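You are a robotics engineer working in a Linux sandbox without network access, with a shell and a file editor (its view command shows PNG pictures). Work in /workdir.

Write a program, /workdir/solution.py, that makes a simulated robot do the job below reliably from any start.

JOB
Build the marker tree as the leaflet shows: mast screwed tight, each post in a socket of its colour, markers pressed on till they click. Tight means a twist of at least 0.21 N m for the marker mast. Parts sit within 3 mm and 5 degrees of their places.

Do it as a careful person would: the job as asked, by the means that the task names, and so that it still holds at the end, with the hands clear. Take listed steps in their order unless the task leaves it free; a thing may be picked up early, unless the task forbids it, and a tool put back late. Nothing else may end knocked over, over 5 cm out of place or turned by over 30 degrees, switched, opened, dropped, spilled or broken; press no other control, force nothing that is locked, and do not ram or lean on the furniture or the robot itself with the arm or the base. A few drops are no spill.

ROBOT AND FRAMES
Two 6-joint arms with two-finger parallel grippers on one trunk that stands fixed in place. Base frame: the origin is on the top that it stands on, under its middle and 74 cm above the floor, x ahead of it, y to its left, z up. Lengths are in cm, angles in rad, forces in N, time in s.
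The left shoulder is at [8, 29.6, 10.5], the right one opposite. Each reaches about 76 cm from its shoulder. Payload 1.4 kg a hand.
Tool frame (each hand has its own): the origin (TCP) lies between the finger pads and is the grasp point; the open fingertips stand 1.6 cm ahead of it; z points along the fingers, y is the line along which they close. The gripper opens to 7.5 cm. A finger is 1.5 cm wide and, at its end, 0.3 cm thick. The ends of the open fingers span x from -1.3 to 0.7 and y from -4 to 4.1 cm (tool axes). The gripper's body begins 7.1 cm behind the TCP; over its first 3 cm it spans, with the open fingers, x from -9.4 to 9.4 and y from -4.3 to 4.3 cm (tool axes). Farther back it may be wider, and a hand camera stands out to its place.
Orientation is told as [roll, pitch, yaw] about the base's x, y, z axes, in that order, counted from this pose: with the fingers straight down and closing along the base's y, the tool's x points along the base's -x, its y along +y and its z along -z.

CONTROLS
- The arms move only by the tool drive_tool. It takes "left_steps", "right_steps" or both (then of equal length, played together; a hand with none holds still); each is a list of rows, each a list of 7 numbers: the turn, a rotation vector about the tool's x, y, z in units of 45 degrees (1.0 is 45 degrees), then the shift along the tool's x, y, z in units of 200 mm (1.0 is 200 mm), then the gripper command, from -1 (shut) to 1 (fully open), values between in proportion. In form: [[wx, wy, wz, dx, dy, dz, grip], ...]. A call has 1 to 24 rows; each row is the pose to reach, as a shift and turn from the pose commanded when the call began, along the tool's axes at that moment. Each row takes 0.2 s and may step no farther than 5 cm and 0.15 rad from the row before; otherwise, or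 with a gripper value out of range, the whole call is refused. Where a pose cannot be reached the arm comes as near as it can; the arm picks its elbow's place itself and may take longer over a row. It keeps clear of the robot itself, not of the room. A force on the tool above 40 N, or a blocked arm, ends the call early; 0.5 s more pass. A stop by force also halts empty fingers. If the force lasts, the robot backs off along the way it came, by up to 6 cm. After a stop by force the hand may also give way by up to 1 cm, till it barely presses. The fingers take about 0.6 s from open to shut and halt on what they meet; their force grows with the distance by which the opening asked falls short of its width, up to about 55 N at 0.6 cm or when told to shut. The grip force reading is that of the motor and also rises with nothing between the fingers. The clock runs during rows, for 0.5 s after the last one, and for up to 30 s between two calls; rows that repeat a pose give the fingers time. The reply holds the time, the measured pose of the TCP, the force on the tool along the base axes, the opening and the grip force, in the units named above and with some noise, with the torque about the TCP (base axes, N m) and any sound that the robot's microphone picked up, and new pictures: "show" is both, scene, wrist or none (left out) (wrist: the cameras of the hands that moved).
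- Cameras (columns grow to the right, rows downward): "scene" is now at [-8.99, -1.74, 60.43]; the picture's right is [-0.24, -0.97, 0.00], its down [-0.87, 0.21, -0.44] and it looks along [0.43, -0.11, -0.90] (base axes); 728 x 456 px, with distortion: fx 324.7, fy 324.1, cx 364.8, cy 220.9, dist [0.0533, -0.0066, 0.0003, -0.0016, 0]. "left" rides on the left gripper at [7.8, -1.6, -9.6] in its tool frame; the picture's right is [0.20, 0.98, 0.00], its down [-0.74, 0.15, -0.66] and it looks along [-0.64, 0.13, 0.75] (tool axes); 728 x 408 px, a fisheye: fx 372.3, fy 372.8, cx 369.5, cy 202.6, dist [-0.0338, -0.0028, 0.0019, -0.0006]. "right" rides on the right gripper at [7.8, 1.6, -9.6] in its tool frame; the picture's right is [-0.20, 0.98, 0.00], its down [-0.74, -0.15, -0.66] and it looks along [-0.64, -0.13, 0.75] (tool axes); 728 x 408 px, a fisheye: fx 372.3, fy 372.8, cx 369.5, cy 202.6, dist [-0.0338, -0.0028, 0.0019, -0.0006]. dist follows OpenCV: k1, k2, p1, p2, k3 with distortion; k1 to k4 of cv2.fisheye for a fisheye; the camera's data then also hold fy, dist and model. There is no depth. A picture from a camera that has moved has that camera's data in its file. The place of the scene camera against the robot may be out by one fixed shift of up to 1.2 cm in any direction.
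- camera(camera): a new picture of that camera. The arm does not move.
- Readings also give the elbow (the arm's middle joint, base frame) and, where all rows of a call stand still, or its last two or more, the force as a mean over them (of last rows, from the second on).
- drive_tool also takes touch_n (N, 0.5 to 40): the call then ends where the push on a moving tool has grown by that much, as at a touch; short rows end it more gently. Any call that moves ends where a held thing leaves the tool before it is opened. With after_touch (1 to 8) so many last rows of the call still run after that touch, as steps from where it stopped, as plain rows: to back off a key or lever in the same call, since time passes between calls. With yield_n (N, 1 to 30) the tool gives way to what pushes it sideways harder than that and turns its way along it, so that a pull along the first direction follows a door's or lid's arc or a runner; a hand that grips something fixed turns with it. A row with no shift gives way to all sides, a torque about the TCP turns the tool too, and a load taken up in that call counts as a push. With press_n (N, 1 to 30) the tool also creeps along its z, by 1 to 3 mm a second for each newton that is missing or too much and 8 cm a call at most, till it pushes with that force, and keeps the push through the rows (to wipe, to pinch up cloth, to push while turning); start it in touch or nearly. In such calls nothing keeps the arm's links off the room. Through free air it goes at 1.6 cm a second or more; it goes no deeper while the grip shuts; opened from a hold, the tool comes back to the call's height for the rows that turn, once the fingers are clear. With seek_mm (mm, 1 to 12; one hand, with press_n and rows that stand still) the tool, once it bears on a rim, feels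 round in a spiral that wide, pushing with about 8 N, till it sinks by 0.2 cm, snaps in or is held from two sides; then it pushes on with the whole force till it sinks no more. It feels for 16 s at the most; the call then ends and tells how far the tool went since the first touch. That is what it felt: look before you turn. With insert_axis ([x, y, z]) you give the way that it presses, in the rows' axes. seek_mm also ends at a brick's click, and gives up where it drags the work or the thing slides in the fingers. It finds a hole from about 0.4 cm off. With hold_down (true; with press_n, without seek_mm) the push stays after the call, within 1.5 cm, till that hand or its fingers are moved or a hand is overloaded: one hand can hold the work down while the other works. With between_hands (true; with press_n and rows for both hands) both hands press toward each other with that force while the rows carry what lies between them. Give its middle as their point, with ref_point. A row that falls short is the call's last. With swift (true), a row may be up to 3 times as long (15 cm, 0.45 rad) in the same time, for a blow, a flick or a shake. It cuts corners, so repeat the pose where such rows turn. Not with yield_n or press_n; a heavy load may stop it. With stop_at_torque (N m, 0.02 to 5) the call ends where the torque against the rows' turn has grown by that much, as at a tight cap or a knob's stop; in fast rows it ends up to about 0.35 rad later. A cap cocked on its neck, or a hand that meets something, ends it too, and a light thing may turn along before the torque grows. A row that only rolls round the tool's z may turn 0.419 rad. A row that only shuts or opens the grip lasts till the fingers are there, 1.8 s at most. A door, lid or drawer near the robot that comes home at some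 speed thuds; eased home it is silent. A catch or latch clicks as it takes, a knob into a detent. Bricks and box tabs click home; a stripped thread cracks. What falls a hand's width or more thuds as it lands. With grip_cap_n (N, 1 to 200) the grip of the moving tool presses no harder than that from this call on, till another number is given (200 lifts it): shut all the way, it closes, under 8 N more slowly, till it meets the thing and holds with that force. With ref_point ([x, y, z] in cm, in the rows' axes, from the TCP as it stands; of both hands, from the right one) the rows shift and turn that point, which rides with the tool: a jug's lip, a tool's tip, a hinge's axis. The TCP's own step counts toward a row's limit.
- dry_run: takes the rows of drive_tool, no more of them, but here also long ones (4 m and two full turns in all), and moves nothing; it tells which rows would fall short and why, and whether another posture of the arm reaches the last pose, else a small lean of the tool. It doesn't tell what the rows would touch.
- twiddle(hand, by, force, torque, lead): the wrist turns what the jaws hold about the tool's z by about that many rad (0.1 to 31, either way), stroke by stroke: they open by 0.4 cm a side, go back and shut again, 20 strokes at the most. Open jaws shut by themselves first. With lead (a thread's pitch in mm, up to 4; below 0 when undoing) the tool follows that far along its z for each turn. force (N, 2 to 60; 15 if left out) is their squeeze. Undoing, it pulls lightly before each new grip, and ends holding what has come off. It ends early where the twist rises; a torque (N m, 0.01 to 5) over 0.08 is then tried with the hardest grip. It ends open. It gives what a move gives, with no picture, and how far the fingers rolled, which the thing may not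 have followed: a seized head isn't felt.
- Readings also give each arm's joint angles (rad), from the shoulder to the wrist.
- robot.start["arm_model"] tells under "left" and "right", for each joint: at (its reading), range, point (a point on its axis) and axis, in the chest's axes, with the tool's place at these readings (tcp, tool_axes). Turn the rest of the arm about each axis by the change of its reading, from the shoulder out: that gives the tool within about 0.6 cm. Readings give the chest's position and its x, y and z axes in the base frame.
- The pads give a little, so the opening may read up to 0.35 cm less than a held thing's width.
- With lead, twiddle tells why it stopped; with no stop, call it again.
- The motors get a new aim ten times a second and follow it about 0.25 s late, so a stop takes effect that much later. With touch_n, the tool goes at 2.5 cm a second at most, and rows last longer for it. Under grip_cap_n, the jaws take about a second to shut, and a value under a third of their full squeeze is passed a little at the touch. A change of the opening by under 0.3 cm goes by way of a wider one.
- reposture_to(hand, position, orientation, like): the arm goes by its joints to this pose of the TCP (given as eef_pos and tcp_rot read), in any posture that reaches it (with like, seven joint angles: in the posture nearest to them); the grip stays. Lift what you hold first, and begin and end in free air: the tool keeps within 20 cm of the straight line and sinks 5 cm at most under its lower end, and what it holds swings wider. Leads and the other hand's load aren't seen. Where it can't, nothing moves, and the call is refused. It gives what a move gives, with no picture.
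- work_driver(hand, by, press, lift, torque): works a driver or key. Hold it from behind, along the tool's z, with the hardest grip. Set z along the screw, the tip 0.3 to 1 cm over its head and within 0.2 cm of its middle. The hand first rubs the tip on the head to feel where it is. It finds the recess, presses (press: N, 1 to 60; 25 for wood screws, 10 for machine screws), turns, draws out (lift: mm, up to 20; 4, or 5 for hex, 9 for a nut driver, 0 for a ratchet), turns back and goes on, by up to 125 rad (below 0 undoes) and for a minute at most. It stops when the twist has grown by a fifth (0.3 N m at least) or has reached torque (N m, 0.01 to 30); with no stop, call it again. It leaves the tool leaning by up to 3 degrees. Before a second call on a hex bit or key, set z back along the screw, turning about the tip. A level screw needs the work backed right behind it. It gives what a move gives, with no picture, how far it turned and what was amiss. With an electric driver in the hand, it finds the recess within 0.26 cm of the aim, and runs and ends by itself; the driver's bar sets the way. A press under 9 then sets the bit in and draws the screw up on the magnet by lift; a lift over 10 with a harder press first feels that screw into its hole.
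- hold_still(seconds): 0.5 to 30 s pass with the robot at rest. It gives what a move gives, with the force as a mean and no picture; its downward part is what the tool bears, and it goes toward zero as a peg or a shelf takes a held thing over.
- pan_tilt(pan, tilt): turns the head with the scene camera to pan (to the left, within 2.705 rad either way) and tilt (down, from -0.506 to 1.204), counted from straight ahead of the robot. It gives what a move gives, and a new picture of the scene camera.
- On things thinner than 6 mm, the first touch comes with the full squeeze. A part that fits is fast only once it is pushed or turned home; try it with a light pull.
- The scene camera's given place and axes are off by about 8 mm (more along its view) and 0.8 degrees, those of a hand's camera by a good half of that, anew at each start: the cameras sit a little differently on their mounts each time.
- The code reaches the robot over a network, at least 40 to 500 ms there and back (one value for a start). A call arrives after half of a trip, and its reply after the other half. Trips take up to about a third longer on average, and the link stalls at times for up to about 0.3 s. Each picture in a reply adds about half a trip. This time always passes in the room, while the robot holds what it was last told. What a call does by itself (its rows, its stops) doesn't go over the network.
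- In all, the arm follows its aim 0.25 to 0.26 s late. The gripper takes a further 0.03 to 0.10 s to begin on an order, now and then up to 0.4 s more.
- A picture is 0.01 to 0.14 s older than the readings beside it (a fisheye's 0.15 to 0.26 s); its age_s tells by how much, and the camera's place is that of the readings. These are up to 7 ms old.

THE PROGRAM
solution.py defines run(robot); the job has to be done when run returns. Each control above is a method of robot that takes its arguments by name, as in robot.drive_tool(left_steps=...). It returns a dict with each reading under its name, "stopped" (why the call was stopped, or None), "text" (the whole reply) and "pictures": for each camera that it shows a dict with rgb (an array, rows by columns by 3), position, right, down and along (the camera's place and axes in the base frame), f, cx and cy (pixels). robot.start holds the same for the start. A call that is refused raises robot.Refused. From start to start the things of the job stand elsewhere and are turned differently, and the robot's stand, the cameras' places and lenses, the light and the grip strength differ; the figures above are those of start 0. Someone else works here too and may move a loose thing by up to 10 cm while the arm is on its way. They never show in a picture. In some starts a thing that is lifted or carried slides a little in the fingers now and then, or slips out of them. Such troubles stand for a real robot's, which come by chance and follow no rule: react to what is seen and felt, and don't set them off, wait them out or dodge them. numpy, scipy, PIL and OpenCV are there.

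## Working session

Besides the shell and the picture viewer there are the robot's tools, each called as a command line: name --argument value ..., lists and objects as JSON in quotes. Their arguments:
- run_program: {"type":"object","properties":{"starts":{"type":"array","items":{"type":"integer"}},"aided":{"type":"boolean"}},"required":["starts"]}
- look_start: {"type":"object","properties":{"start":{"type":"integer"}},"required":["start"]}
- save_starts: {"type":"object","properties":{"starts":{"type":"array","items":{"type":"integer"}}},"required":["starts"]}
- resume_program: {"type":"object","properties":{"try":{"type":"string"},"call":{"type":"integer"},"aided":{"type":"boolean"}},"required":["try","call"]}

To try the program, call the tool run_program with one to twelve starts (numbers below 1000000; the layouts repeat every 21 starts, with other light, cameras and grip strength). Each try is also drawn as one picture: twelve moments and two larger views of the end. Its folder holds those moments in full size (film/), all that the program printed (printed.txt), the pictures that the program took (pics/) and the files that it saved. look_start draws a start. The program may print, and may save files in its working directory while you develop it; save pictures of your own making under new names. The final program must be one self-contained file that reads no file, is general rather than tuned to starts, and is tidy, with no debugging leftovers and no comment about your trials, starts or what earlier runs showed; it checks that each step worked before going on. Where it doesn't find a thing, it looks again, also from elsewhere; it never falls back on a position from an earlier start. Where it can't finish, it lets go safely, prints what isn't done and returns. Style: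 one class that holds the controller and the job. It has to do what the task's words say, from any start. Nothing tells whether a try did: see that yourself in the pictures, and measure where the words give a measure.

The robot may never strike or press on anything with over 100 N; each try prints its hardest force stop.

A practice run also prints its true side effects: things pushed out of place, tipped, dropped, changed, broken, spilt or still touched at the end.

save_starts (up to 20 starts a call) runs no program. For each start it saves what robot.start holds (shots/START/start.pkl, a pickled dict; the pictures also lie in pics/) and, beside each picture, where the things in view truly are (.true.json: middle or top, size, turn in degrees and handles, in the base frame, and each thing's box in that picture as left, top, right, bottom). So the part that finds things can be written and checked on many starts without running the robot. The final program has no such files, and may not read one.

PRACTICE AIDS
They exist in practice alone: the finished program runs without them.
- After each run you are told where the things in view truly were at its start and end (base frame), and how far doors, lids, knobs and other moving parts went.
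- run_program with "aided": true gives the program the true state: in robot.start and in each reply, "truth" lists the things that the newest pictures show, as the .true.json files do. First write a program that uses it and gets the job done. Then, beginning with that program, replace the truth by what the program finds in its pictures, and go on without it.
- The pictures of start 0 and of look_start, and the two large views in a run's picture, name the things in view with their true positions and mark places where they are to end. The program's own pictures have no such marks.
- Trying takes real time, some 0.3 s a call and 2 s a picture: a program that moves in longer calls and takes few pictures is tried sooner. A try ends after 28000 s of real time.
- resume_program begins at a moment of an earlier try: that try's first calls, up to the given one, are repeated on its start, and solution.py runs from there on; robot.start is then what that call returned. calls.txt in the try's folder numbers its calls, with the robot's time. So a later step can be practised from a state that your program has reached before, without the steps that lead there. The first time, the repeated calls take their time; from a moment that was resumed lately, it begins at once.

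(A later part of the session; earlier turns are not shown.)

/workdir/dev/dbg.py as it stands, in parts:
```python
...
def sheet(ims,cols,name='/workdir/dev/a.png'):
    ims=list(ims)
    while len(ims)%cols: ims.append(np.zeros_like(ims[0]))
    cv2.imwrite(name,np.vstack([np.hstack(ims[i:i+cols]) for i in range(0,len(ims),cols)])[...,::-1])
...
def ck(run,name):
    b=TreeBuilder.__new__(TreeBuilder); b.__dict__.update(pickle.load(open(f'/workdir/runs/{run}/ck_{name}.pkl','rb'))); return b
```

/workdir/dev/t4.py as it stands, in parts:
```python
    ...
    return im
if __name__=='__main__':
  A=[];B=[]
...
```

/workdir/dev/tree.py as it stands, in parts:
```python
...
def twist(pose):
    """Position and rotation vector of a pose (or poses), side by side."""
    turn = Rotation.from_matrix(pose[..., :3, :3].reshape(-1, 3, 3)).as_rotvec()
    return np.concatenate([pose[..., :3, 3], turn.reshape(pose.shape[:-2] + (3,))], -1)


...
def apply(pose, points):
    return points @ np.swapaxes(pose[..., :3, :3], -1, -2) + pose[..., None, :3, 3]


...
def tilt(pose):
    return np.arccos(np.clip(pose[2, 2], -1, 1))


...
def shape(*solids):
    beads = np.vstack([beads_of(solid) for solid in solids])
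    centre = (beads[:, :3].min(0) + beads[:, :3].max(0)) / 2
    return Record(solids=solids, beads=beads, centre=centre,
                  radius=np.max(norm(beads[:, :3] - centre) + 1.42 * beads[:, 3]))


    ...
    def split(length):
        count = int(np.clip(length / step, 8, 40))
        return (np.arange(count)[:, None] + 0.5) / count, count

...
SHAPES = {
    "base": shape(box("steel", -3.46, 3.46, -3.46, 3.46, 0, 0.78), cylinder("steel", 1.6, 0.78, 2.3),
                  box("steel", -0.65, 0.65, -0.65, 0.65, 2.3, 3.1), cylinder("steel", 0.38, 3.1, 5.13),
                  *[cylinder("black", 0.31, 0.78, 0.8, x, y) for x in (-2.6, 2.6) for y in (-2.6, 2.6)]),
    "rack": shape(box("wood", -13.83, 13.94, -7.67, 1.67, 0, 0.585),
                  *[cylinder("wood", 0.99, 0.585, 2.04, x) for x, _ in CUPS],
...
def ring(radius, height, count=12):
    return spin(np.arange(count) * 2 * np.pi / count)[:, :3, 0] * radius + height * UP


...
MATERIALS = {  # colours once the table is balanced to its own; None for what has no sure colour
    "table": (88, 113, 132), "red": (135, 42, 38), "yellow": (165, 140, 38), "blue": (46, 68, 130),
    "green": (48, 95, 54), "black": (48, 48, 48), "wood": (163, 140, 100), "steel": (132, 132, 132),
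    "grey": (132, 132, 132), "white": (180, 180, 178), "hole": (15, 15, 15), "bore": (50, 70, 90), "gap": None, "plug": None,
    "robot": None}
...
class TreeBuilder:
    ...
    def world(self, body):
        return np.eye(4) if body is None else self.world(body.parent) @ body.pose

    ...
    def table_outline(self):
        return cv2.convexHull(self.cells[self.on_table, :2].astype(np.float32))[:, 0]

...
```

run_program --starts '[0,1,12,13,14,15,16,17,18,19,20]' --aided true

```text
start 0: the program ran to its end; ended at 82 s after 31 calls; force stops 0; side effects: none; picture: runs/020_start0/film.png
truly, at the start (base frame, cm): marker spider middle [31.8, -9.6, 1.0], turned -13.0 degrees; clamp collar middle [13.0, 17.6, 0.5], turned 51.0 degrees; red post middle [42.2, -29.5, 3.5], turned -45.0 degrees; blue post middle [56.1, -43.4, 5.6], turned -45.0 degrees; yellow post middle [49.2, -36.5, 4.5], turned -45.0 degrees; red post middle [52.6, -39.9, 3.5], turned -45.0 degrees; blue post middle [45.7, -33.0, 5.6], turned -45.0 degrees; yellow post middle [59.6, -46.8, 4.5], turned -45.0 degrees; marker mast middle [-6.3, 5.3, 5.4], turned 177.0 degrees; small marker middle [40.3, -22.9, 1.0], turned -103.0 degrees; small marker middle [51.9, -14.1, 1.0], turned -179.0 degrees; small marker middle [26.5, -24.8, 1.0], turned -142.0 degrees; small marker middle [29.0, -31.1, 1.0], turned 56.0 degrees; small marker middle [62.2, -30.2, 1.0], turned 127.0 degrees; small marker middle [27.0, -36.4, 1.0], turned -41.0 degrees; large marker middle [17.6, 1.7, 1.5], turned -28.0 degrees
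truly, at the end (base frame, cm): marker spider middle [31.8, -9.6, 1.0], turned -13.0 degrees; clamp collar middle [13.0, 17.6, 0.5], turned 51.0 degrees; red post middle [42.2, -29.5, 3.5], turned -45.0 degrees; blue post middle [56.1, -43.4, 5.6], turned -45.0 degrees; yellow post middle [49.2, -36.5, 4.5], turned -45.0 degrees; red post middle [52.6, -39.9, 3.5], turned -45.0 degrees; blue post middle [45.7, -33.0, 5.6], turned -45.0 degrees; yellow post middle [59.6, -46.8, 4.5], turned -45.0 degrees; marker mast middle [-6.3, 5.3, 5.4], turned 177.0 degrees; small marker middle [40.3, -22.9, 1.0], turned -103.0 degrees; small marker middle [51.9, -14.1, 1.0], turned -179.0 degrees; small marker middle [26.5, -24.8, 1.0], turned -142.0 degrees; small marker middle [29.0, -31.1, 1.0], turned 56.0 degrees; small marker middle [62.2, -30.2, 1.0], turned 127.0 degrees; small marker middle [27.0, -36.4, 1.0], turned -41.0 degrees; large marker middle [17.6, 1.7, 1.5], turned -28.0 degrees
checkpoint survey call 31
mast:4.7 pics 14 cpu 12

start 1: the program ran to its end; ended at 82 s after 29 calls; force stops 0; side effects: none; picture: runs/020_start1/film.png
truly, at the start (base frame, cm): marker spider middle [32.4, 13.1, 1.0], turned 9.0 degrees; clamp collar middle [17.9, 8.2, 0.5], turned -151.0 degrees; red post middle [29.0, -20.7, 3.5], turned -90.0 degrees; blue post middle [29.0, -40.3, 5.6], turned -90.0 degrees; yellow post middle [29.0, -30.5, 4.5], turned -90.0 degrees; red post middle [29.0, -35.4, 3.5], turned -90.0 degrees; blue post middle [29.0, -25.6, 5.6], turned -90.0 degrees; yellow post middle [29.0, -45.2, 4.5], turned -90.0 degrees; marker mast middle [36.5, -10.3, 5.4], turned 9.0 degrees; small marker middle [20.3, -16.5,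 1.0], turned 153.0 degrees; small marker middle [36.3, -30.9, 1.0], turned -54.0 degrees; small marker middle [33.6, -26.5, 1.0], turned -51.0 degrees; small marker middle [39.5, -37.3, 1.0], turned 15.0 degrees; small marker middle [24.3, -14.1, 1.0], turned 96.0 degrees; small marker middle [16.9, -32.5, 1.0], turned -55.0 degrees; large marker middle [48.9, 22.8, 1.5], turned 44.0 degrees
truly, at the end (base frame, cm): marker spider middle [32.4, 13.1, 1.0], turned 9.0 degrees; clamp collar middle [17.9, 8.2, 0.5], turned -151.0 degrees; red post middle [29.0, -20.7, 3.5], turned -90.0 degrees; blue post middle [29.0, -40.3, 5.6], turned -90.0 degrees; yellow post middle [29.0, -30.5, 4.5], turned -90.0 degrees; red post middle [29.0, -35.4, 3.5], turned -90.0 degrees; blue post middle [29.0, -25.6, 5.6], turned -90.0 degrees; yellow post middle [29.0, -45.2, 4.5], turned -90.0 degrees; marker mast middle [36.5, -10.3, 5.4], turned 9.0 degrees; small marker middle [20.3, -16.5, 1.0], turned 153.0 degrees; small marker middle [36.3, -30.9, 1.0], turned -54.0 degrees; small marker middle [33.6, -26.5, 1.0], turned -51.0 degrees; small marker middle [39.5, -37.3, 1.0], turned 15.0 degrees; small marker middle [24.3, -14.1, 1.0], turned 96.0 degrees; large marker middle [48.9, 22.8, 1.5], turned 44.0 degrees; leaflet middle [58.8, -19.8, 13.3], turned -96.0 degrees
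checkpoint survey call 29
 pics 14 cpu 11

start 12: the program ran to its end; ended at 203 s after 70 calls; force stops 0; side effects: none; picture: runs/020_start12/film.png
truly, at the start (base frame, cm): marker spider middle [34.3, 30.1, 1.0], turned -90.0 degrees; clamp collar middle [40.7, 43.7, 0.5], turned 57.0 degrees; red post middle [29.0, -0.7, 3.5], turned -90.0 degrees; blue post middle [29.0, -20.3, 5.6], turned -90.0 degrees; yellow post middle [29.0, -10.5, 4.5], turned -90.0 degrees; red post middle [29.0, -15.4, 3.5], turned -90.0 degrees; blue post middle [29.0, -5.6, 5.6], turned -90.0 degrees; yellow post middle [29.0, -25.2, 4.5], turned -90.0 degrees; marker mast middle [26.2, 50.5, 5.4], turned 61.0 degrees; small marker middle [39.2, -14.0, 1.0], turned 66.0 degrees; small marker middle [36.6, -19.6, 1.0], turned -50.0 degrees; small marker middle [12.6, 11.3, 1.0], turned 56.0 degrees; small marker middle [11.6, 0.2, 1.0], turned 11.0 degrees; small marker middle [15.3, -23.4, 1.0], turned -63.0 degrees; small marker middle [34.4, 13.5, 1.0], turned -126.0 degrees; large marker middle [10.9, 49.8, 1.5], turned 18.0 degrees
truly, at the end (base frame, cm): marker spider middle [34.3, 30.1, 1.0], turned -90.0 degrees; clamp collar middle [40.7, 43.7, 0.5], turned 57.0 degrees; red post middle [29.0, -0.7, 3.5], turned -90.0 degrees; blue post middle [29.0, -20.3, 5.6], turned -90.0 degrees; yellow post middle [29.0, -10.5, 4.5], turned -90.0 degrees; red post middle [29.0, -15.4, 3.5], turned -90.0 degrees; blue post middle [29.0, -5.6, 5.6], turned -90.0 degrees; yellow post middle [29.0, -25.2, 4.5], turned -90.0 degrees; marker mast middle [26.2, 50.5, 5.4], turned 61.0 degrees; small marker middle [39.2, -14.0, 1.0], turned 66.0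 degrees; small marker middle [36.6, -19.6, 1.0], turned -50.0 degrees; small marker middle [12.6, 11.3, 1.0], turned 56.0 degrees; small marker middle [11.6, 0.2, 1.0], turned 11.0 degrees; small marker middle [15.3, -23.4, 1.0], turned -63.0 degrees; small marker middle [34.4, 13.5, 1.0], turned -126.0 degrees; large marker middle [10.9, 49.8, 1.5], turned 18.0 degrees
checkpoint survey call 70
 pics 29 cpu 27

start 13: the program ran to its end; ended at 79 s after 31 calls; force stops 0; side effects: none; picture: runs/020_start13/film.png
truly, at the start (base frame, cm): marker spider middle [24.1, -8.3, 1.0], turned -58.0 degrees; clamp collar middle [9.0, -14.5, 0.5], turned -50.0 degrees; red post middle [42.2, -29.5, 3.5], turned -45.0 degrees; blue post middle [56.1, -43.4, 5.6], turned -45.0 degrees; yellow post middle [49.2, -36.5, 4.5], turned -45.0 degrees; red post middle [52.6, -39.9, 3.5], turned -45.0 degrees; blue post middle [45.7, -33.0, 5.6], turned -45.0 degrees; yellow post middle [59.6, -46.8, 4.5], turned -45.0 degrees; marker mast middle [15.2, 12.6, 5.4], turned 81.0 degrees; small marker middle [43.7, -18.1, 1.0], turned -52.0 degrees; small marker middle [57.9, -35.1, 1.0], turned -104.0 degrees; small marker middle [70.8, -40.1, 1.0], turned -37.0 degrees; small marker middle [41.7, -13.6, 1.0], turned 59.0 degrees; small marker middle [18.1, -20.8, 1.0], turned 150.0 degrees; small marker middle [60.5, -57.4, 1.0], turned 49.0 degrees; large marker middle [24.8, -32.1, 1.5], turned -43.0 degrees
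truly, at the end (base frame, cm): marker spider middle [24.1, -8.3, 1.0], turned -58.0 degrees; clamp collar middle [9.0, -14.5, 0.5], turned -50.0 degrees; red post middle [42.2, -29.5, 3.5], turned -45.0 degrees; blue post middle [56.1, -43.4, 5.6], turned -45.0 degrees; yellow post middle [49.2, -36.5, 4.5], turned -45.0 degrees; red post middle [52.6, -39.9, 3.5], turned -45.0 degrees; blue post middle [45.7, -33.0, 5.6], turned -45.0 degrees; yellow post middle [59.6, -46.8, 4.5], turned -45.0 degrees; marker mast middle [15.2, 12.6, 5.4], turned 81.0 degrees; small marker middle [43.7, -18.1, 1.0], turned -52.0 degrees; small marker middle [57.9, -35.1, 1.0], turned -104.0 degrees; small marker middle [70.8, -40.1, 1.0], turned -37.0 degrees; small marker middle [41.7, -13.6, 1.0], turned 59.0 degrees; small marker middle [18.1, -20.8, 1.0], turned 150.0 degrees; small marker middle [60.5, -57.4, 1.0], turned 49.0 degrees; large marker middle [24.8, -32.1, 1.5], turned -43.0 degrees
checkpoint survey call 31
 pics 14 cpu 12

start 14: the program ran to its end; ended at 79 s after 29 calls; force stops 0; side effects: none; picture: runs/020_start14/film.png
truly, at the start (base frame, cm): marker spider middle [19.4, -7.7, 1.0], turned -39.0 degrees; clamp collar middle [14.8, -31.9, 0.5], turned -120.0 degrees; red post middle [42.2, -29.5, 3.5], turned -45.0 degrees; blue post middle [56.1, -43.4, 5.6], turned -45.0 degrees; yellow post middle [49.2, -36.5, 4.5], turned -45.0 degrees; red post middle [52.6, -39.9, 3.5], turned -45.0 degrees; blue post middle [45.7, -33.0, 5.6], turned -45.0 degrees; yellow post middle [59.6, -46.8, 4.5], turned -45.0 degrees; marker mast middle [36.4, -13.1, 5.4], turned 28.0 degrees; small marker middle [54.9, -28.8, 1.0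], turned 115.0 degrees; small marker middle [40.1, -54.9, 1.0], turned 35.0 degrees; small marker middle [62.1, -42.4, 1.0], turned 146.0 degrees; small marker middle [56.5, -34.3, 1.0], turned 85.0 degrees; small marker middle [37.9, -27.9, 1.0], turned 109.0 degrees; small marker middle [66.0, -37.5, 1.0], turned 52.0 degrees; large marker middle [1.5, -11.7, 1.5], turned 177.0 degrees
truly, at the end (base frame, cm): marker spider middle [19.4, -7.7, 1.0], turned -39.0 degrees; clamp collar middle [14.8, -31.9, 0.5], turned -120.0 degrees; red post middle [42.2, -29.5, 3.5], turned -45.0 degrees; blue post middle [56.1, -43.4, 5.6], turned -45.0 degrees; yellow post middle [49.2, -36.5, 4.5], turned -45.0 degrees; red post middle [52.6, -39.9, 3.5], turned -45.0 degrees; blue post middle [45.7, -33.0, 5.6], turned -45.0 degrees; yellow post middle [59.6, -46.8, 4.5], turned -45.0 degrees; marker mast middle [36.4, -13.1, 5.4], turned 28.0 degrees; small marker middle [54.9, -28.8, 1.0], turned 115.0 degrees; small marker middle [40.1, -54.9, 1.0], turned 35.0 degrees; small marker middle [62.1, -42.4, 1.0], turned 146.0 degrees; small marker middle [56.5, -34.3, 1.0], turned 85.0 degrees; small marker middle [37.9, -27.9, 1.0], turned 109.0 degrees; small marker middle [66.0, -37.5, 1.0], turned 52.0 degrees; large marker middle [1.5, -11.7, 1.5], turned 177.0 degrees
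checkpoint survey call 29
 pics 14 cpu 10

start 15: the program ran to its end; ended at 88 s after 29 calls; force stops 0; side effects: none; picture: runs/020_start15/film.png
truly, at the start (base frame, cm): marker spider middle [31.3, 39.3, 1.0], turned 108.0 degrees; clamp collar middle [49.5, 24.3, 0.5], turned 25.0 degrees; red post middle [20.0, 7.2, 3.5], turned -135.0 degrees; blue post middle [6.1, -6.6, 5.6], turned -135.0 degrees; yellow post middle [13.0, 0.3, 4.5], turned -135.0 degrees; red post middle [9.6, -3.1, 3.5], turned -135.0 degrees; blue post middle [16.5, 3.8, 5.6], turned -135.0 degrees; yellow post middle [2.7, -10.1, 4.5], turned -135.0 degrees; marker mast middle [58.8, 52.2, 5.4], turned 142.0 degrees; small marker middle [20.6, 18.0, 1.0], turned 25.0 degrees; small marker middle [23.1, 24.8, 1.0], turned 152.0 degrees; small marker middle [15.2, 17.2, 1.0], turned 93.0 degrees; small marker middle [18.0, 27.5, 1.0], turned 39.0 degrees; small marker middle [28.6, 9.6, 1.0], turned -159.0 degrees; large marker middle [60.6, 32.2, 1.5], turned 43.0 degrees; leaflet middle [54.4, -1.9, 13.3], turned -150.0 degrees
truly, at the end (base frame, cm): marker spider middle [31.3, 39.3, 1.0], turned 108.0 degrees; clamp collar middle [49.5, 24.3, 0.5], turned 25.0 degrees; red post middle [20.0, 7.2, 3.5], turned -135.0 degrees; blue post middle [6.1, -6.6, 5.6], turned -135.0 degrees; yellow post middle [13.0, 0.3, 4.5], turned -135.0 degrees; red post middle [9.6, -3.1, 3.5], turned -135.0 degrees; blue post middle [16.5, 3.8, 5.6], turned -135.0 degrees; yellow post middle [2.7, -10.1, 4.5], turned -135.0 degrees; marker mast middle [58.8, 52.2, 5.4], turned 142.0 degrees; small marker middle [20.6, 18.0, 1.0], turned 25.0 degrees; small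 marker middle [-10.6, -9.5, 1.0], turned 165.0 degrees; small marker middle [23.1, 24.8, 1.0], turned 152.0 degrees; small marker middle [15.2, 17.2, 1.0], turned 93.0 degrees; small marker middle [18.0, 27.5, 1.0], turned 39.0 degrees; small marker middle [28.6, 9.6, 1.0], turned -159.0 degrees; large marker middle [60.6, 32.2, 1.5], turned 43.0 degrees
checkpoint survey call 29
 pics 14 cpu 13

start 16: the program ran to its end; ended at 87 s after 31 calls; force stops 0; side effects: none; picture: runs/020_start16/film.png
truly, at the start (base frame, cm): marker spider middle [27.3, -6.0, 1.0], turned 157.0 degrees; clamp collar middle [10.0, -18.8, 0.5], turned -95.0 degrees; red post middle [24.0, -35.7, 3.5], turned -90.0 degrees; blue post middle [24.0, -55.3, 5.6], turned -90.0 degrees; yellow post middle [24.0, -45.5, 4.5], turned -90.0 degrees; red post middle [24.0, -50.4, 3.5], turned -90.0 degrees; blue post middle [24.0, -40.6, 5.6], turned -90.0 degrees; yellow post middle [24.0, -60.2, 4.5], turned -90.0 degrees; marker mast middle [12.8, -0.5, 5.4], turned -153.0 degrees; small marker middle [18.8, -46.1, 1.6], turned 133.0 degrees; small marker middle [30.5, -20.5, 1.0], turned -127.0 degrees; small marker middle [30.9, -29.9, 1.0], turned -159.0 degrees; small marker middle [12.0, -66.7, 1.0], turned 30.0 degrees; small marker middle [36.7, -52.8, 1.0], turned -169.0 degrees; large marker middle [14.5, 12.9, 1.5], turned -73.0 degrees; leaflet middle [53.7, -33.9, 13.3], turned -84.0 degrees
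truly, at the end (base frame, cm): marker spider middle [27.3, -6.0, 1.0], turned 157.0 degrees; clamp collar middle [10.0, -18.8, 0.5], turned -95.0 degrees; red post middle [24.0, -35.7, 3.5], turned -90.0 degrees; blue post middle [24.0, -55.3, 5.6], turned -90.0 degrees; yellow post middle [24.0, -45.5, 4.5], turned -90.0 degrees; red post middle [24.0, -50.4, 3.5], turned -90.0 degrees; blue post middle [24.0, -40.6, 5.6], turned -90.0 degrees; yellow post middle [24.0, -60.2, 4.5], turned -90.0 degrees; marker mast middle [12.8, -0.5, 5.4], turned -153.0 degrees; small marker middle [18.8, -46.1, 1.6], turned 133.0 degrees; small marker middle [15.0, -31.8, 1.0], turned 101.0 degrees; small marker middle [30.5, -20.5, 1.0], turned -127.0 degrees; small marker middle [30.9, -29.9, 1.0], turned -159.0 degrees; small marker middle [12.0, -66.7, 1.0], turned 30.0 degrees; small marker middle [36.7, -52.8, 1.0], turned -169.0 degrees; large marker middle [14.5, 12.9, 1.5], turned -73.0 degrees
checkpoint survey call 31
 pics 14 cpu 12

start 17: the program ran to its end; ended at 73 s after 29 calls; force stops 0; side effects: none; picture: runs/020_start17/film.png
truly, at the start (base frame, cm): marker spider middle [13.5, -14.2, 1.0], turned 153.0 degrees; clamp collar middle [26.2, 8.6, 0.5], turned 45.0 degrees; red post middle [42.2, -29.5, 3.5], turned -45.0 degrees; blue post middle [56.1, -43.4, 5.6], turned -45.0 degrees; yellow post middle [49.2, -36.5, 4.5], turned -45.0 degrees; red post middle [52.6, -39.9, 3.5], turned -45.0 degrees; blue post middle [45.7, -33.0, 5.6], turned -45.0 degrees; yellow post middle [59.6, -46.8, 4.5], turned -45.0 degrees; marker mast middle [40.9, -6.1, 5.4], turned -135.0 degrees; small marker middle [44.9, -37.6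, 1.6], turned -122.0 degrees; small marker middle [39.3, -21.4, 1.0], turned 75.0 degrees; small marker middle [39.3, -42.6, 1.0], turned 135.0 degrees; small marker middle [19.3, -40.0, 1.0], turned -115.0 degrees; small marker middle [43.3, -46.5, 1.0], turned -78.0 degrees; small marker middle [22.5, -27.9, 1.0], turned 114.0 degrees; large marker middle [15.9, 3.1, 1.5], turned 153.0 degrees
truly, at the end (base frame, cm): marker spider middle [13.5, -14.2, 1.0], turned 153.0 degrees; clamp collar middle [26.2, 8.6, 0.5], turned 45.0 degrees; red post middle [42.2, -29.5, 3.5], turned -45.0 degrees; blue post middle [56.1, -43.4, 5.6], turned -45.0 degrees; yellow post middle [49.2, -36.5, 4.5], turned -45.0 degrees; red post middle [52.6, -39.9, 3.5], turned -45.0 degrees; blue post middle [45.7, -33.0, 5.6], turned -45.0 degrees; yellow post middle [59.6, -46.8, 4.5], turned -45.0 degrees; marker mast middle [40.9, -6.1, 5.4], turned -135.0 degrees; small marker middle [44.9, -37.6, 1.6], turned -122.0 degrees; small marker middle [39.3, -21.4, 1.0], turned 75.0 degrees; small marker middle [39.3, -42.6, 1.0], turned 135.0 degrees; small marker middle [19.3, -40.0, 1.0], turned -115.0 degrees; small marker middle [43.3, -46.5, 1.0], turned -78.0 degrees; small marker middle [22.5, -27.9, 1.0], turned 114.0 degrees; large marker middle [15.9, 3.1, 1.5], turned 153.0 degrees
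checkpoint survey call 29
 pics 14 cpu 11

start 18: the program ran to its end; ended at 91 s after 32 calls; force stops 0; side effects: none; picture: runs/020_start18/film.png
truly, at the start (base frame, cm): marker spider middle [16.8, -8.2, 1.0], turned 70.0 degrees; clamp collar middle [34.7, 3.6, 0.5], turned 56.0 degrees; red post middle [29.0, -30.7, 3.5], turned -90.0 degrees; blue post middle [29.0, -50.3, 5.6], turned -90.0 degrees; yellow post middle [29.0, -40.5, 4.5], turned -90.0 degrees; red post middle [29.0, -45.4, 3.5], turned -90.0 degrees; blue post middle [29.0, -35.6, 5.6], turned -90.0 degrees; yellow post middle [29.0, -55.2, 4.5], turned -90.0 degrees; marker mast middle [2.8, 11.4, 5.4], turned -73.0 degrees; small marker middle [34.0, -19.4, 1.0], turned -120.0 degrees; small marker middle [37.6, -61.2, 1.0], turned -32.0 degrees; small marker middle [38.5, -12.4, 1.0], turned 54.0 degrees; small marker middle [17.1, -21.7, 1.0], turned 60.0 degrees; small marker middle [11.5, -24.0, 1.0], turned 118.0 degrees; small marker middle [24.7, -49.0, 1.6], turned -30.0 degrees; large marker middle [18.9, 24.1, 1.5], turned 47.0 degrees
truly, at the end (base frame, cm): marker spider middle [16.8, -8.2, 1.0], turned 70.0 degrees; clamp collar middle [34.7, 3.6, 0.5], turned 56.0 degrees; red post middle [29.0, -30.7, 3.5], turned -90.0 degrees; blue post middle [29.0, -50.3, 5.6], turned -90.0 degrees; yellow post middle [29.0, -40.5, 4.5], turned -90.0 degrees; red post middle [29.0, -45.4, 3.5], turned -90.0 degrees; blue post middle [29.0, -35.6, 5.6], turned -90.0 degrees; yellow post middle [29.0, -55.2, 4.5], turned -90.0 degrees; marker mast middle [2.8, 11.4, 5.4], turned -73.0 degrees; small marker middle [34.0, -19.4, 1.0], turned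 -120.0 degrees; small marker middle [37.6, -61.2, 1.0], turned -32.0 degrees; small marker middle [38.5, -12.4, 1.0], turned 54.0 degrees; small marker middle [17.1, -21.7, 1.0], turned 60.0 degrees; small marker middle [11.5, -24.0, 1.0], turned 118.0 degrees; small marker middle [24.7, -49.0, 1.6], turned -30.0 degrees; large marker middle [18.9, 24.1, 1.5], turned 47.0 degrees
checkpoint survey call 32
 pics 14 cpu 11

start 19: the program ran to its end; ended at 76 s after 29 calls; force stops 0; side effects: none; picture: runs/020_start19/film.png
truly, at the start (base frame, cm): marker spider middle [31.9, -9.4, 1.0], turned 99.0 degrees; clamp collar middle [16.0, 0.0, 0.5], turned 93.0 degrees; red post middle [24.0, -35.7, 3.5], turned -90.0 degrees; blue post middle [24.0, -55.3, 5.6], turned -90.0 degrees; yellow post middle [24.0, -45.5, 4.5], turned -90.0 degrees; red post middle [24.0, -50.4, 3.5], turned -90.0 degrees; blue post middle [24.0, -40.6, 5.6], turned -90.0 degrees; yellow post middle [24.0, -60.2, 4.5], turned -90.0 degrees; marker mast middle [7.4, -11.5, 5.4], turned -178.0 degrees; small marker middle [32.0, -48.9, 1.0], turned -6.0 degrees; small marker middle [23.6, -29.2, 1.0], turned -124.0 degrees; small marker middle [20.4, -60.2, 1.6], turned -145.0 degrees; small marker middle [33.8, -32.1, 1.0], turned 90.0 degrees; small marker middle [20.3, -41.7, 1.6], turned 144.0 degrees; small marker middle [12.1, -54.6, 1.0], turned -35.0 degrees; large marker middle [18.1, 18.1, 1.5], turned -161.0 degrees
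truly, at the end (base frame, cm): marker spider middle [31.9, -9.4, 1.0], turned 99.0 degrees; clamp collar middle [16.0, 0.0, 0.5], turned 93.0 degrees; red post middle [24.0, -35.7, 3.5], turned -90.0 degrees; blue post middle [24.0, -55.3, 5.6], turned -90.0 degrees; yellow post middle [24.0, -45.5, 4.5], turned -90.0 degrees; red post middle [24.0, -50.4, 3.5], turned -90.0 degrees; blue post middle [24.0, -40.6, 5.6], turned -90.0 degrees; yellow post middle [24.0, -60.2, 4.5], turned -90.0 degrees; marker mast middle [7.4, -11.5, 5.4], turned -178.0 degrees; small marker middle [32.0, -48.9, 1.0], turned -6.0 degrees; small marker middle [23.6, -29.2, 1.0], turned -124.0 degrees; small marker middle [20.4, -60.2, 1.6], turned -145.0 degrees; small marker middle [33.8, -32.1, 1.0], turned 90.0 degrees; small marker middle [20.3, -41.7, 1.6], turned 144.0 degrees; large marker middle [18.1, 18.1, 1.5], turned -161.0 degrees; wheel roller middle [4.1, 65.6, 1.8], turned -90.0 degrees
checkpoint survey call 29
leaf:2.7 pics 14 cpu 11

start 20: the program ran to its end; ended at 66 s after 27 calls; force stops 0; side effects: none; picture: runs/020_start20/film.png
truly, at the start (base frame, cm): marker spider middle [30.3, 38.8, 1.0], turned 171.0 degrees; clamp collar middle [42.5, 26.6, 0.5], turned -148.0 degrees; red post middle [20.0, 7.2, 3.5], turned -135.0 degrees; blue post middle [6.1, -6.6, 5.6], turned -135.0 degrees; yellow post middle [13.0, 0.3, 4.5], turned -135.0 degrees; red post middle [9.6, -3.1, 3.5], turned -135.0 degrees; blue post middle [16.5, 3.8, 5.6], turned -135.0 degrees; yellow post middle [2.7, -10.1, 4.5], turned -135.0 degrees; marker mast middle [65.7, 41.7, 5.4], turned 83.0 degrees; small marker middle [17.8, 18.2, 1.0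], turned -155.0 degrees; small marker middle [23.3, -1.3, 1.0], turned 85.0 degrees; small marker middle [32.5, 12.2, 1.0], turned 42.0 degrees; small marker middle [12.3, 9.0, 1.6], turned 16.0 degrees; small marker middle [34.8, 21.5, 1.0], turned 88.0 degrees; small marker middle [-0.2, -20.0, 1.0], turned -138.0 degrees; large marker middle [52.7, 22.8, 1.5], turned 44.0 degrees
truly, at the end (base frame, cm): marker spider middle [30.3, 38.8, 1.0], turned 171.0 degrees; clamp collar middle [42.5, 26.6, 0.5], turned -148.0 degrees; red post middle [20.0, 7.2, 3.5], turned -135.0 degrees; blue post middle [6.1, -6.6, 5.6], turned -135.0 degrees; yellow post middle [13.0, 0.3, 4.5], turned -135.0 degrees; red post middle [9.6, -3.1, 3.5], turned -135.0 degrees; blue post middle [16.5, 3.8, 5.6], turned -135.0 degrees; yellow post middle [2.7, -10.1, 4.5], turned -135.0 degrees; marker mast middle [65.7, 41.7, 5.4], turned 83.0 degrees; small marker middle [17.8, 18.2, 1.0], turned -155.0 degrees; small marker middle [23.3, -1.3, 1.0], turned 85.0 degrees; small marker middle [32.5, 12.2, 1.0], turned 42.0 degrees; small marker middle [12.3, 9.0, 1.6], turned 16.0 degrees; small marker middle [34.8, 21.5, 1.0], turned 88.0 degrees; small marker middle [-0.2, -20.0, 1.0], turned -138.0 degrees; large marker middle [52.7, 22.8, 1.5], turned 44.0 degrees
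checkpoint survey call 27
 pics 14 cpu 11
```

```bash
cd /workdir/dev; cat > p1.py <<'EOF'
from dbg import *
import glob
def scene(s):
    b=ck(glob.glob(f'/workdir/runs/0[12][90]_start{s}')[-1].split('/')[-1] if s!=1 else '020_start1','survey')
    for x in b.bodies:
        if x.name in SHAPES: x.shape=SHAPES[x.name]
    return b
def top(b,S=3.6):
    im=np.full((int(120*S),int(140*S),3),60,np.uint8)
    P=lambda p:np.c_[(70-p[...,1].ravel())*S,(90-p[...,0].ravel())*S].astype(np.int32)
    cv2.fillPoly(im,[P(b.table_outline())],(88,113,132))
    for x in b.bodies:
        if x.shape is not None and x.known and x.name!='fingers':
            W=b.world(x)
            for so in x.shape.solids:
                pts=np.vstack([so.low,so.high]) if so.kind=='prism' else np.vstack([so.centre+ring(so.radius,z) for z in (-getattr(so,'half',0),getattr(so,'half',0))])
                cv2.fillPoly(im,[cv2.convexHull(P(apply(W,pts)))],{'grey':(255,255,255)}.get(so.material,MATERIALS[so.material] or (20,20,20)))
    return im
if __name__=='__main__':
    ims=[]
    for s in range(21):
        b=scene(s); im=top(b); cv2.putText(im,str(s),(5,25),0,.8,(255,255,0),2); ims.append(im[:,:])
        print(s,'base',b.world(b.base)[:2,3].round(1),'mast',b.world(b.mast)[:3,3].round(1),'tilt',np.degrees(tilt(b.world(b.mast))).round(),'block',b.block.known and b.world(b.block)[:2,3].round(1),'leaf',b.world(b.leaflet)[:2,3].round(1),np.degrees(twist(b.world(b.leaflet))[5]).round(), [(k[1],t['yaw']) for k,t in b.truths.items() if 'leaf' in k[0]])
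    sheet(ims[:12],4); sheet(ims[12:],4,'b.png')
EOF
rm -f a.png b.png; python p1.py; grep -h "found mast" ../runs/020_start0/trace.txt ../runs/019_start2/trace.txt ../runs/019_start9/trace.txt; grep -B1 "found mast" ../runs/020_start0/trace.txt ../runs/019_start2/trace.txt ../runs/019_start9/trace.txt | cut -c1-150
```

```text
0 base [ 30.9 -21.9] mast [-6.6  6.   1.5] tilt 96.0 block [7.5 0.7] leaf [61.1 -4.2] -44.0 [((61.3, -4.3, 13.3), -44.0)]
1 base [26.4 -7.5] mast [ 36.1 -10.4  -0. ] tilt 0.0 block [25.9 25.1] leaf [ 58.7 -19.8] -96.0 []
2 base [ 31.6 -20.9] mast [-12.4  -4.    1.5] tilt 96.0 block [7.9 1.4] leaf [52.1  6.8] -51.0 [((52.1, 5.5, 13.3), -52.0)]
3 base [28.1 18.6] mast [25.4 45.2 -0. ] tilt 0.0 block [ 5.2 -7.3] leaf [53.3  2.8] -135.0 [((53.6, 1.8, 13.3), -133.0), ((52.6, 2.3, 13.3), -136.0)]
4 base [21.6 -1.9] mast [13.2 40.6 -0. ] tilt 0.0 block [20.8 30.8] leaf [53.3  7.4] -87.0 [((53.2, 6.5, 13.3), -87.0)]
5 base [ 27.  -17.7] mast [43.5 15.6  0. ] tilt 0.0 block [26.6 15. ] leaf [ 60.2 -17. ] -101.0 [((59.6, -16.8, 13.3), -101.0)]
6 base [26.9 12.3] mast [11.6 42.1 -0. ] tilt 0.0 block [26.5 45.1] leaf [60.9  5.7] -101.0 [((60.6, 6.0, 13.3), -100.0)]
7 base [27.1 -7. ] mast [ 9.9  4.3 -0. ] tilt 0.0 block [26.6 25.6] leaf [56.1  6.9] -80.0 [((55.6, 6.3, 13.3), -80.0)]
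8 base [27.3 12.4] mast [14.7 52.5 -0. ] tilt 0.0 block [27.2 45.1] leaf [56.1  7.5] -82.0 [((55.3, 7.8, 13.3), -82.0)]
9 base [ 26.8 -17.6] mast [5.6 7.2 1.5] tilt 96.0 block [26.  15.1] leaf [ 54.5 -29.6] -88.0 [((53.9, -29.9, 13.3), -89.0)]
10 base [26.6 12. ] mast [22.6 46.2  0. ] tilt 0.0 block [26.3 44.8] leaf [63.6 11.8] -84.0 [((63.6, 12.3, 13.3), -83.0)]
11 base [ 30.7 -22.4] mast [ 3.7 13.  -0. ] tilt 0.0 block [7.5 0.4] leaf [55.8 -5.4] -50.0 [((56.2, -4.9, 13.3), -50.0)]
12 base [26.7 12.8] mast [25.6 50.8 -0. ] tilt 0.0 block [25.8 45.5] leaf [57.5 14.9] -84.0 [((57.3, 14.2, 13.3), -85.0)]
13 base [ 31.  -22.2] mast [14.9 12.2 -0. ] tilt 0.0 block [7.6 0.5] leaf [52.  -2.6] -49.0 [((52.1, -2.3, 13.3), -49.0)]
14 base [ 31.5 -22. ] mast [ 36.5 -13.3  -0. ] tilt 0.0 block [8.  0.6] leaf [ 60.  -10.1] -52.0 []
15 base [28.1 18.7] mast [59.2 52.7  0. ] tilt 0.0 block [50.8 42. ] leaf [54.5 -1.4] -151.0 [((54.4, -1.9, 13.3), -150.0), ((54.2, -1.7, 13.3), -150.0)]
16 base [ 21.2 -23.3] mast [12.3 -1.2  0. ] tilt 0.0 block [21.   9.3] leaf [ 53.3 -34.7] -84.0 [((53.7, -33.9, 13.3), -84.0)]
17 base [ 30.9 -22.2] mast [40.5 -6.6 -0. ] tilt 0.0 block [7.6 0.5] leaf [60.  -3.3] -39.0 []
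18 base [ 27.  -17.1] mast [ 2.7 11.6 -0. ] tilt 0.0 block [26.4 15.5] leaf [ 57.3 -11.9] -82.0 [((56.9, -12.5, 13.3), -82.0)]
19 base [ 22.3 -22. ] mast [  7.7 -11.2  -0. ] tilt 0.0 block [21.5 10.6] leaf [ 55.7 -13.7] -91.0 [((55.0, -14.7, 13.3), -92.0)]
20 base [27.7 18.5] mast [65.9 41.7  0. ] tilt 0.0 block [13.8  9.1] leaf [57.8 -1.6] -148.0 [((57.8, -1.5, 13.3), -148.0)]
[6 15s]   found mast [-6.31  5.89  1.5 ] 0.63 tilt 96
[7 16s]   found mast [-12.67  -3.91   1.5 ] 0.79 tilt 96
[5 10s]   found mast [5.87 6.65 1.5 ] 0.74 tilt 96
../runs/020_start0/trace.txt-[6 15s]   pic 5 scene base:79 rack:99 spid:99 coll:99 rp19:93 bp20:99 lm18:99 sm25:99 sm26:99 sm27:99 sm28:99 sm29:99 sm3
../runs/020_start0/trace.txt:[6 15s]   found mast [-6.31  5.89  1.5 ] 0.63 tilt 96
--
../runs/019_start2/trace.txt-[7 16s]   pic 6 scene base:78 rack:99 spid:97 coll:99 rp19:82 bp20:90 lm18:99 sm25:99 sm26:99 sm27:99 sm28:99 sm29:99 sm3
../runs/019_start2/trace.txt:[7 16s]   found mast [-12.67  -3.91   1.5 ] 0.79 tilt 96
--
../runs/019_start9/trace.txt-[5 10s]   found bloc [26.48 14.15 -0.  ] 1.00 tilt 0
../runs/019_start9/trace.txt:[5 10s]   found mast [5.87 6.65 1.5 ] 0.74 tilt 96
```

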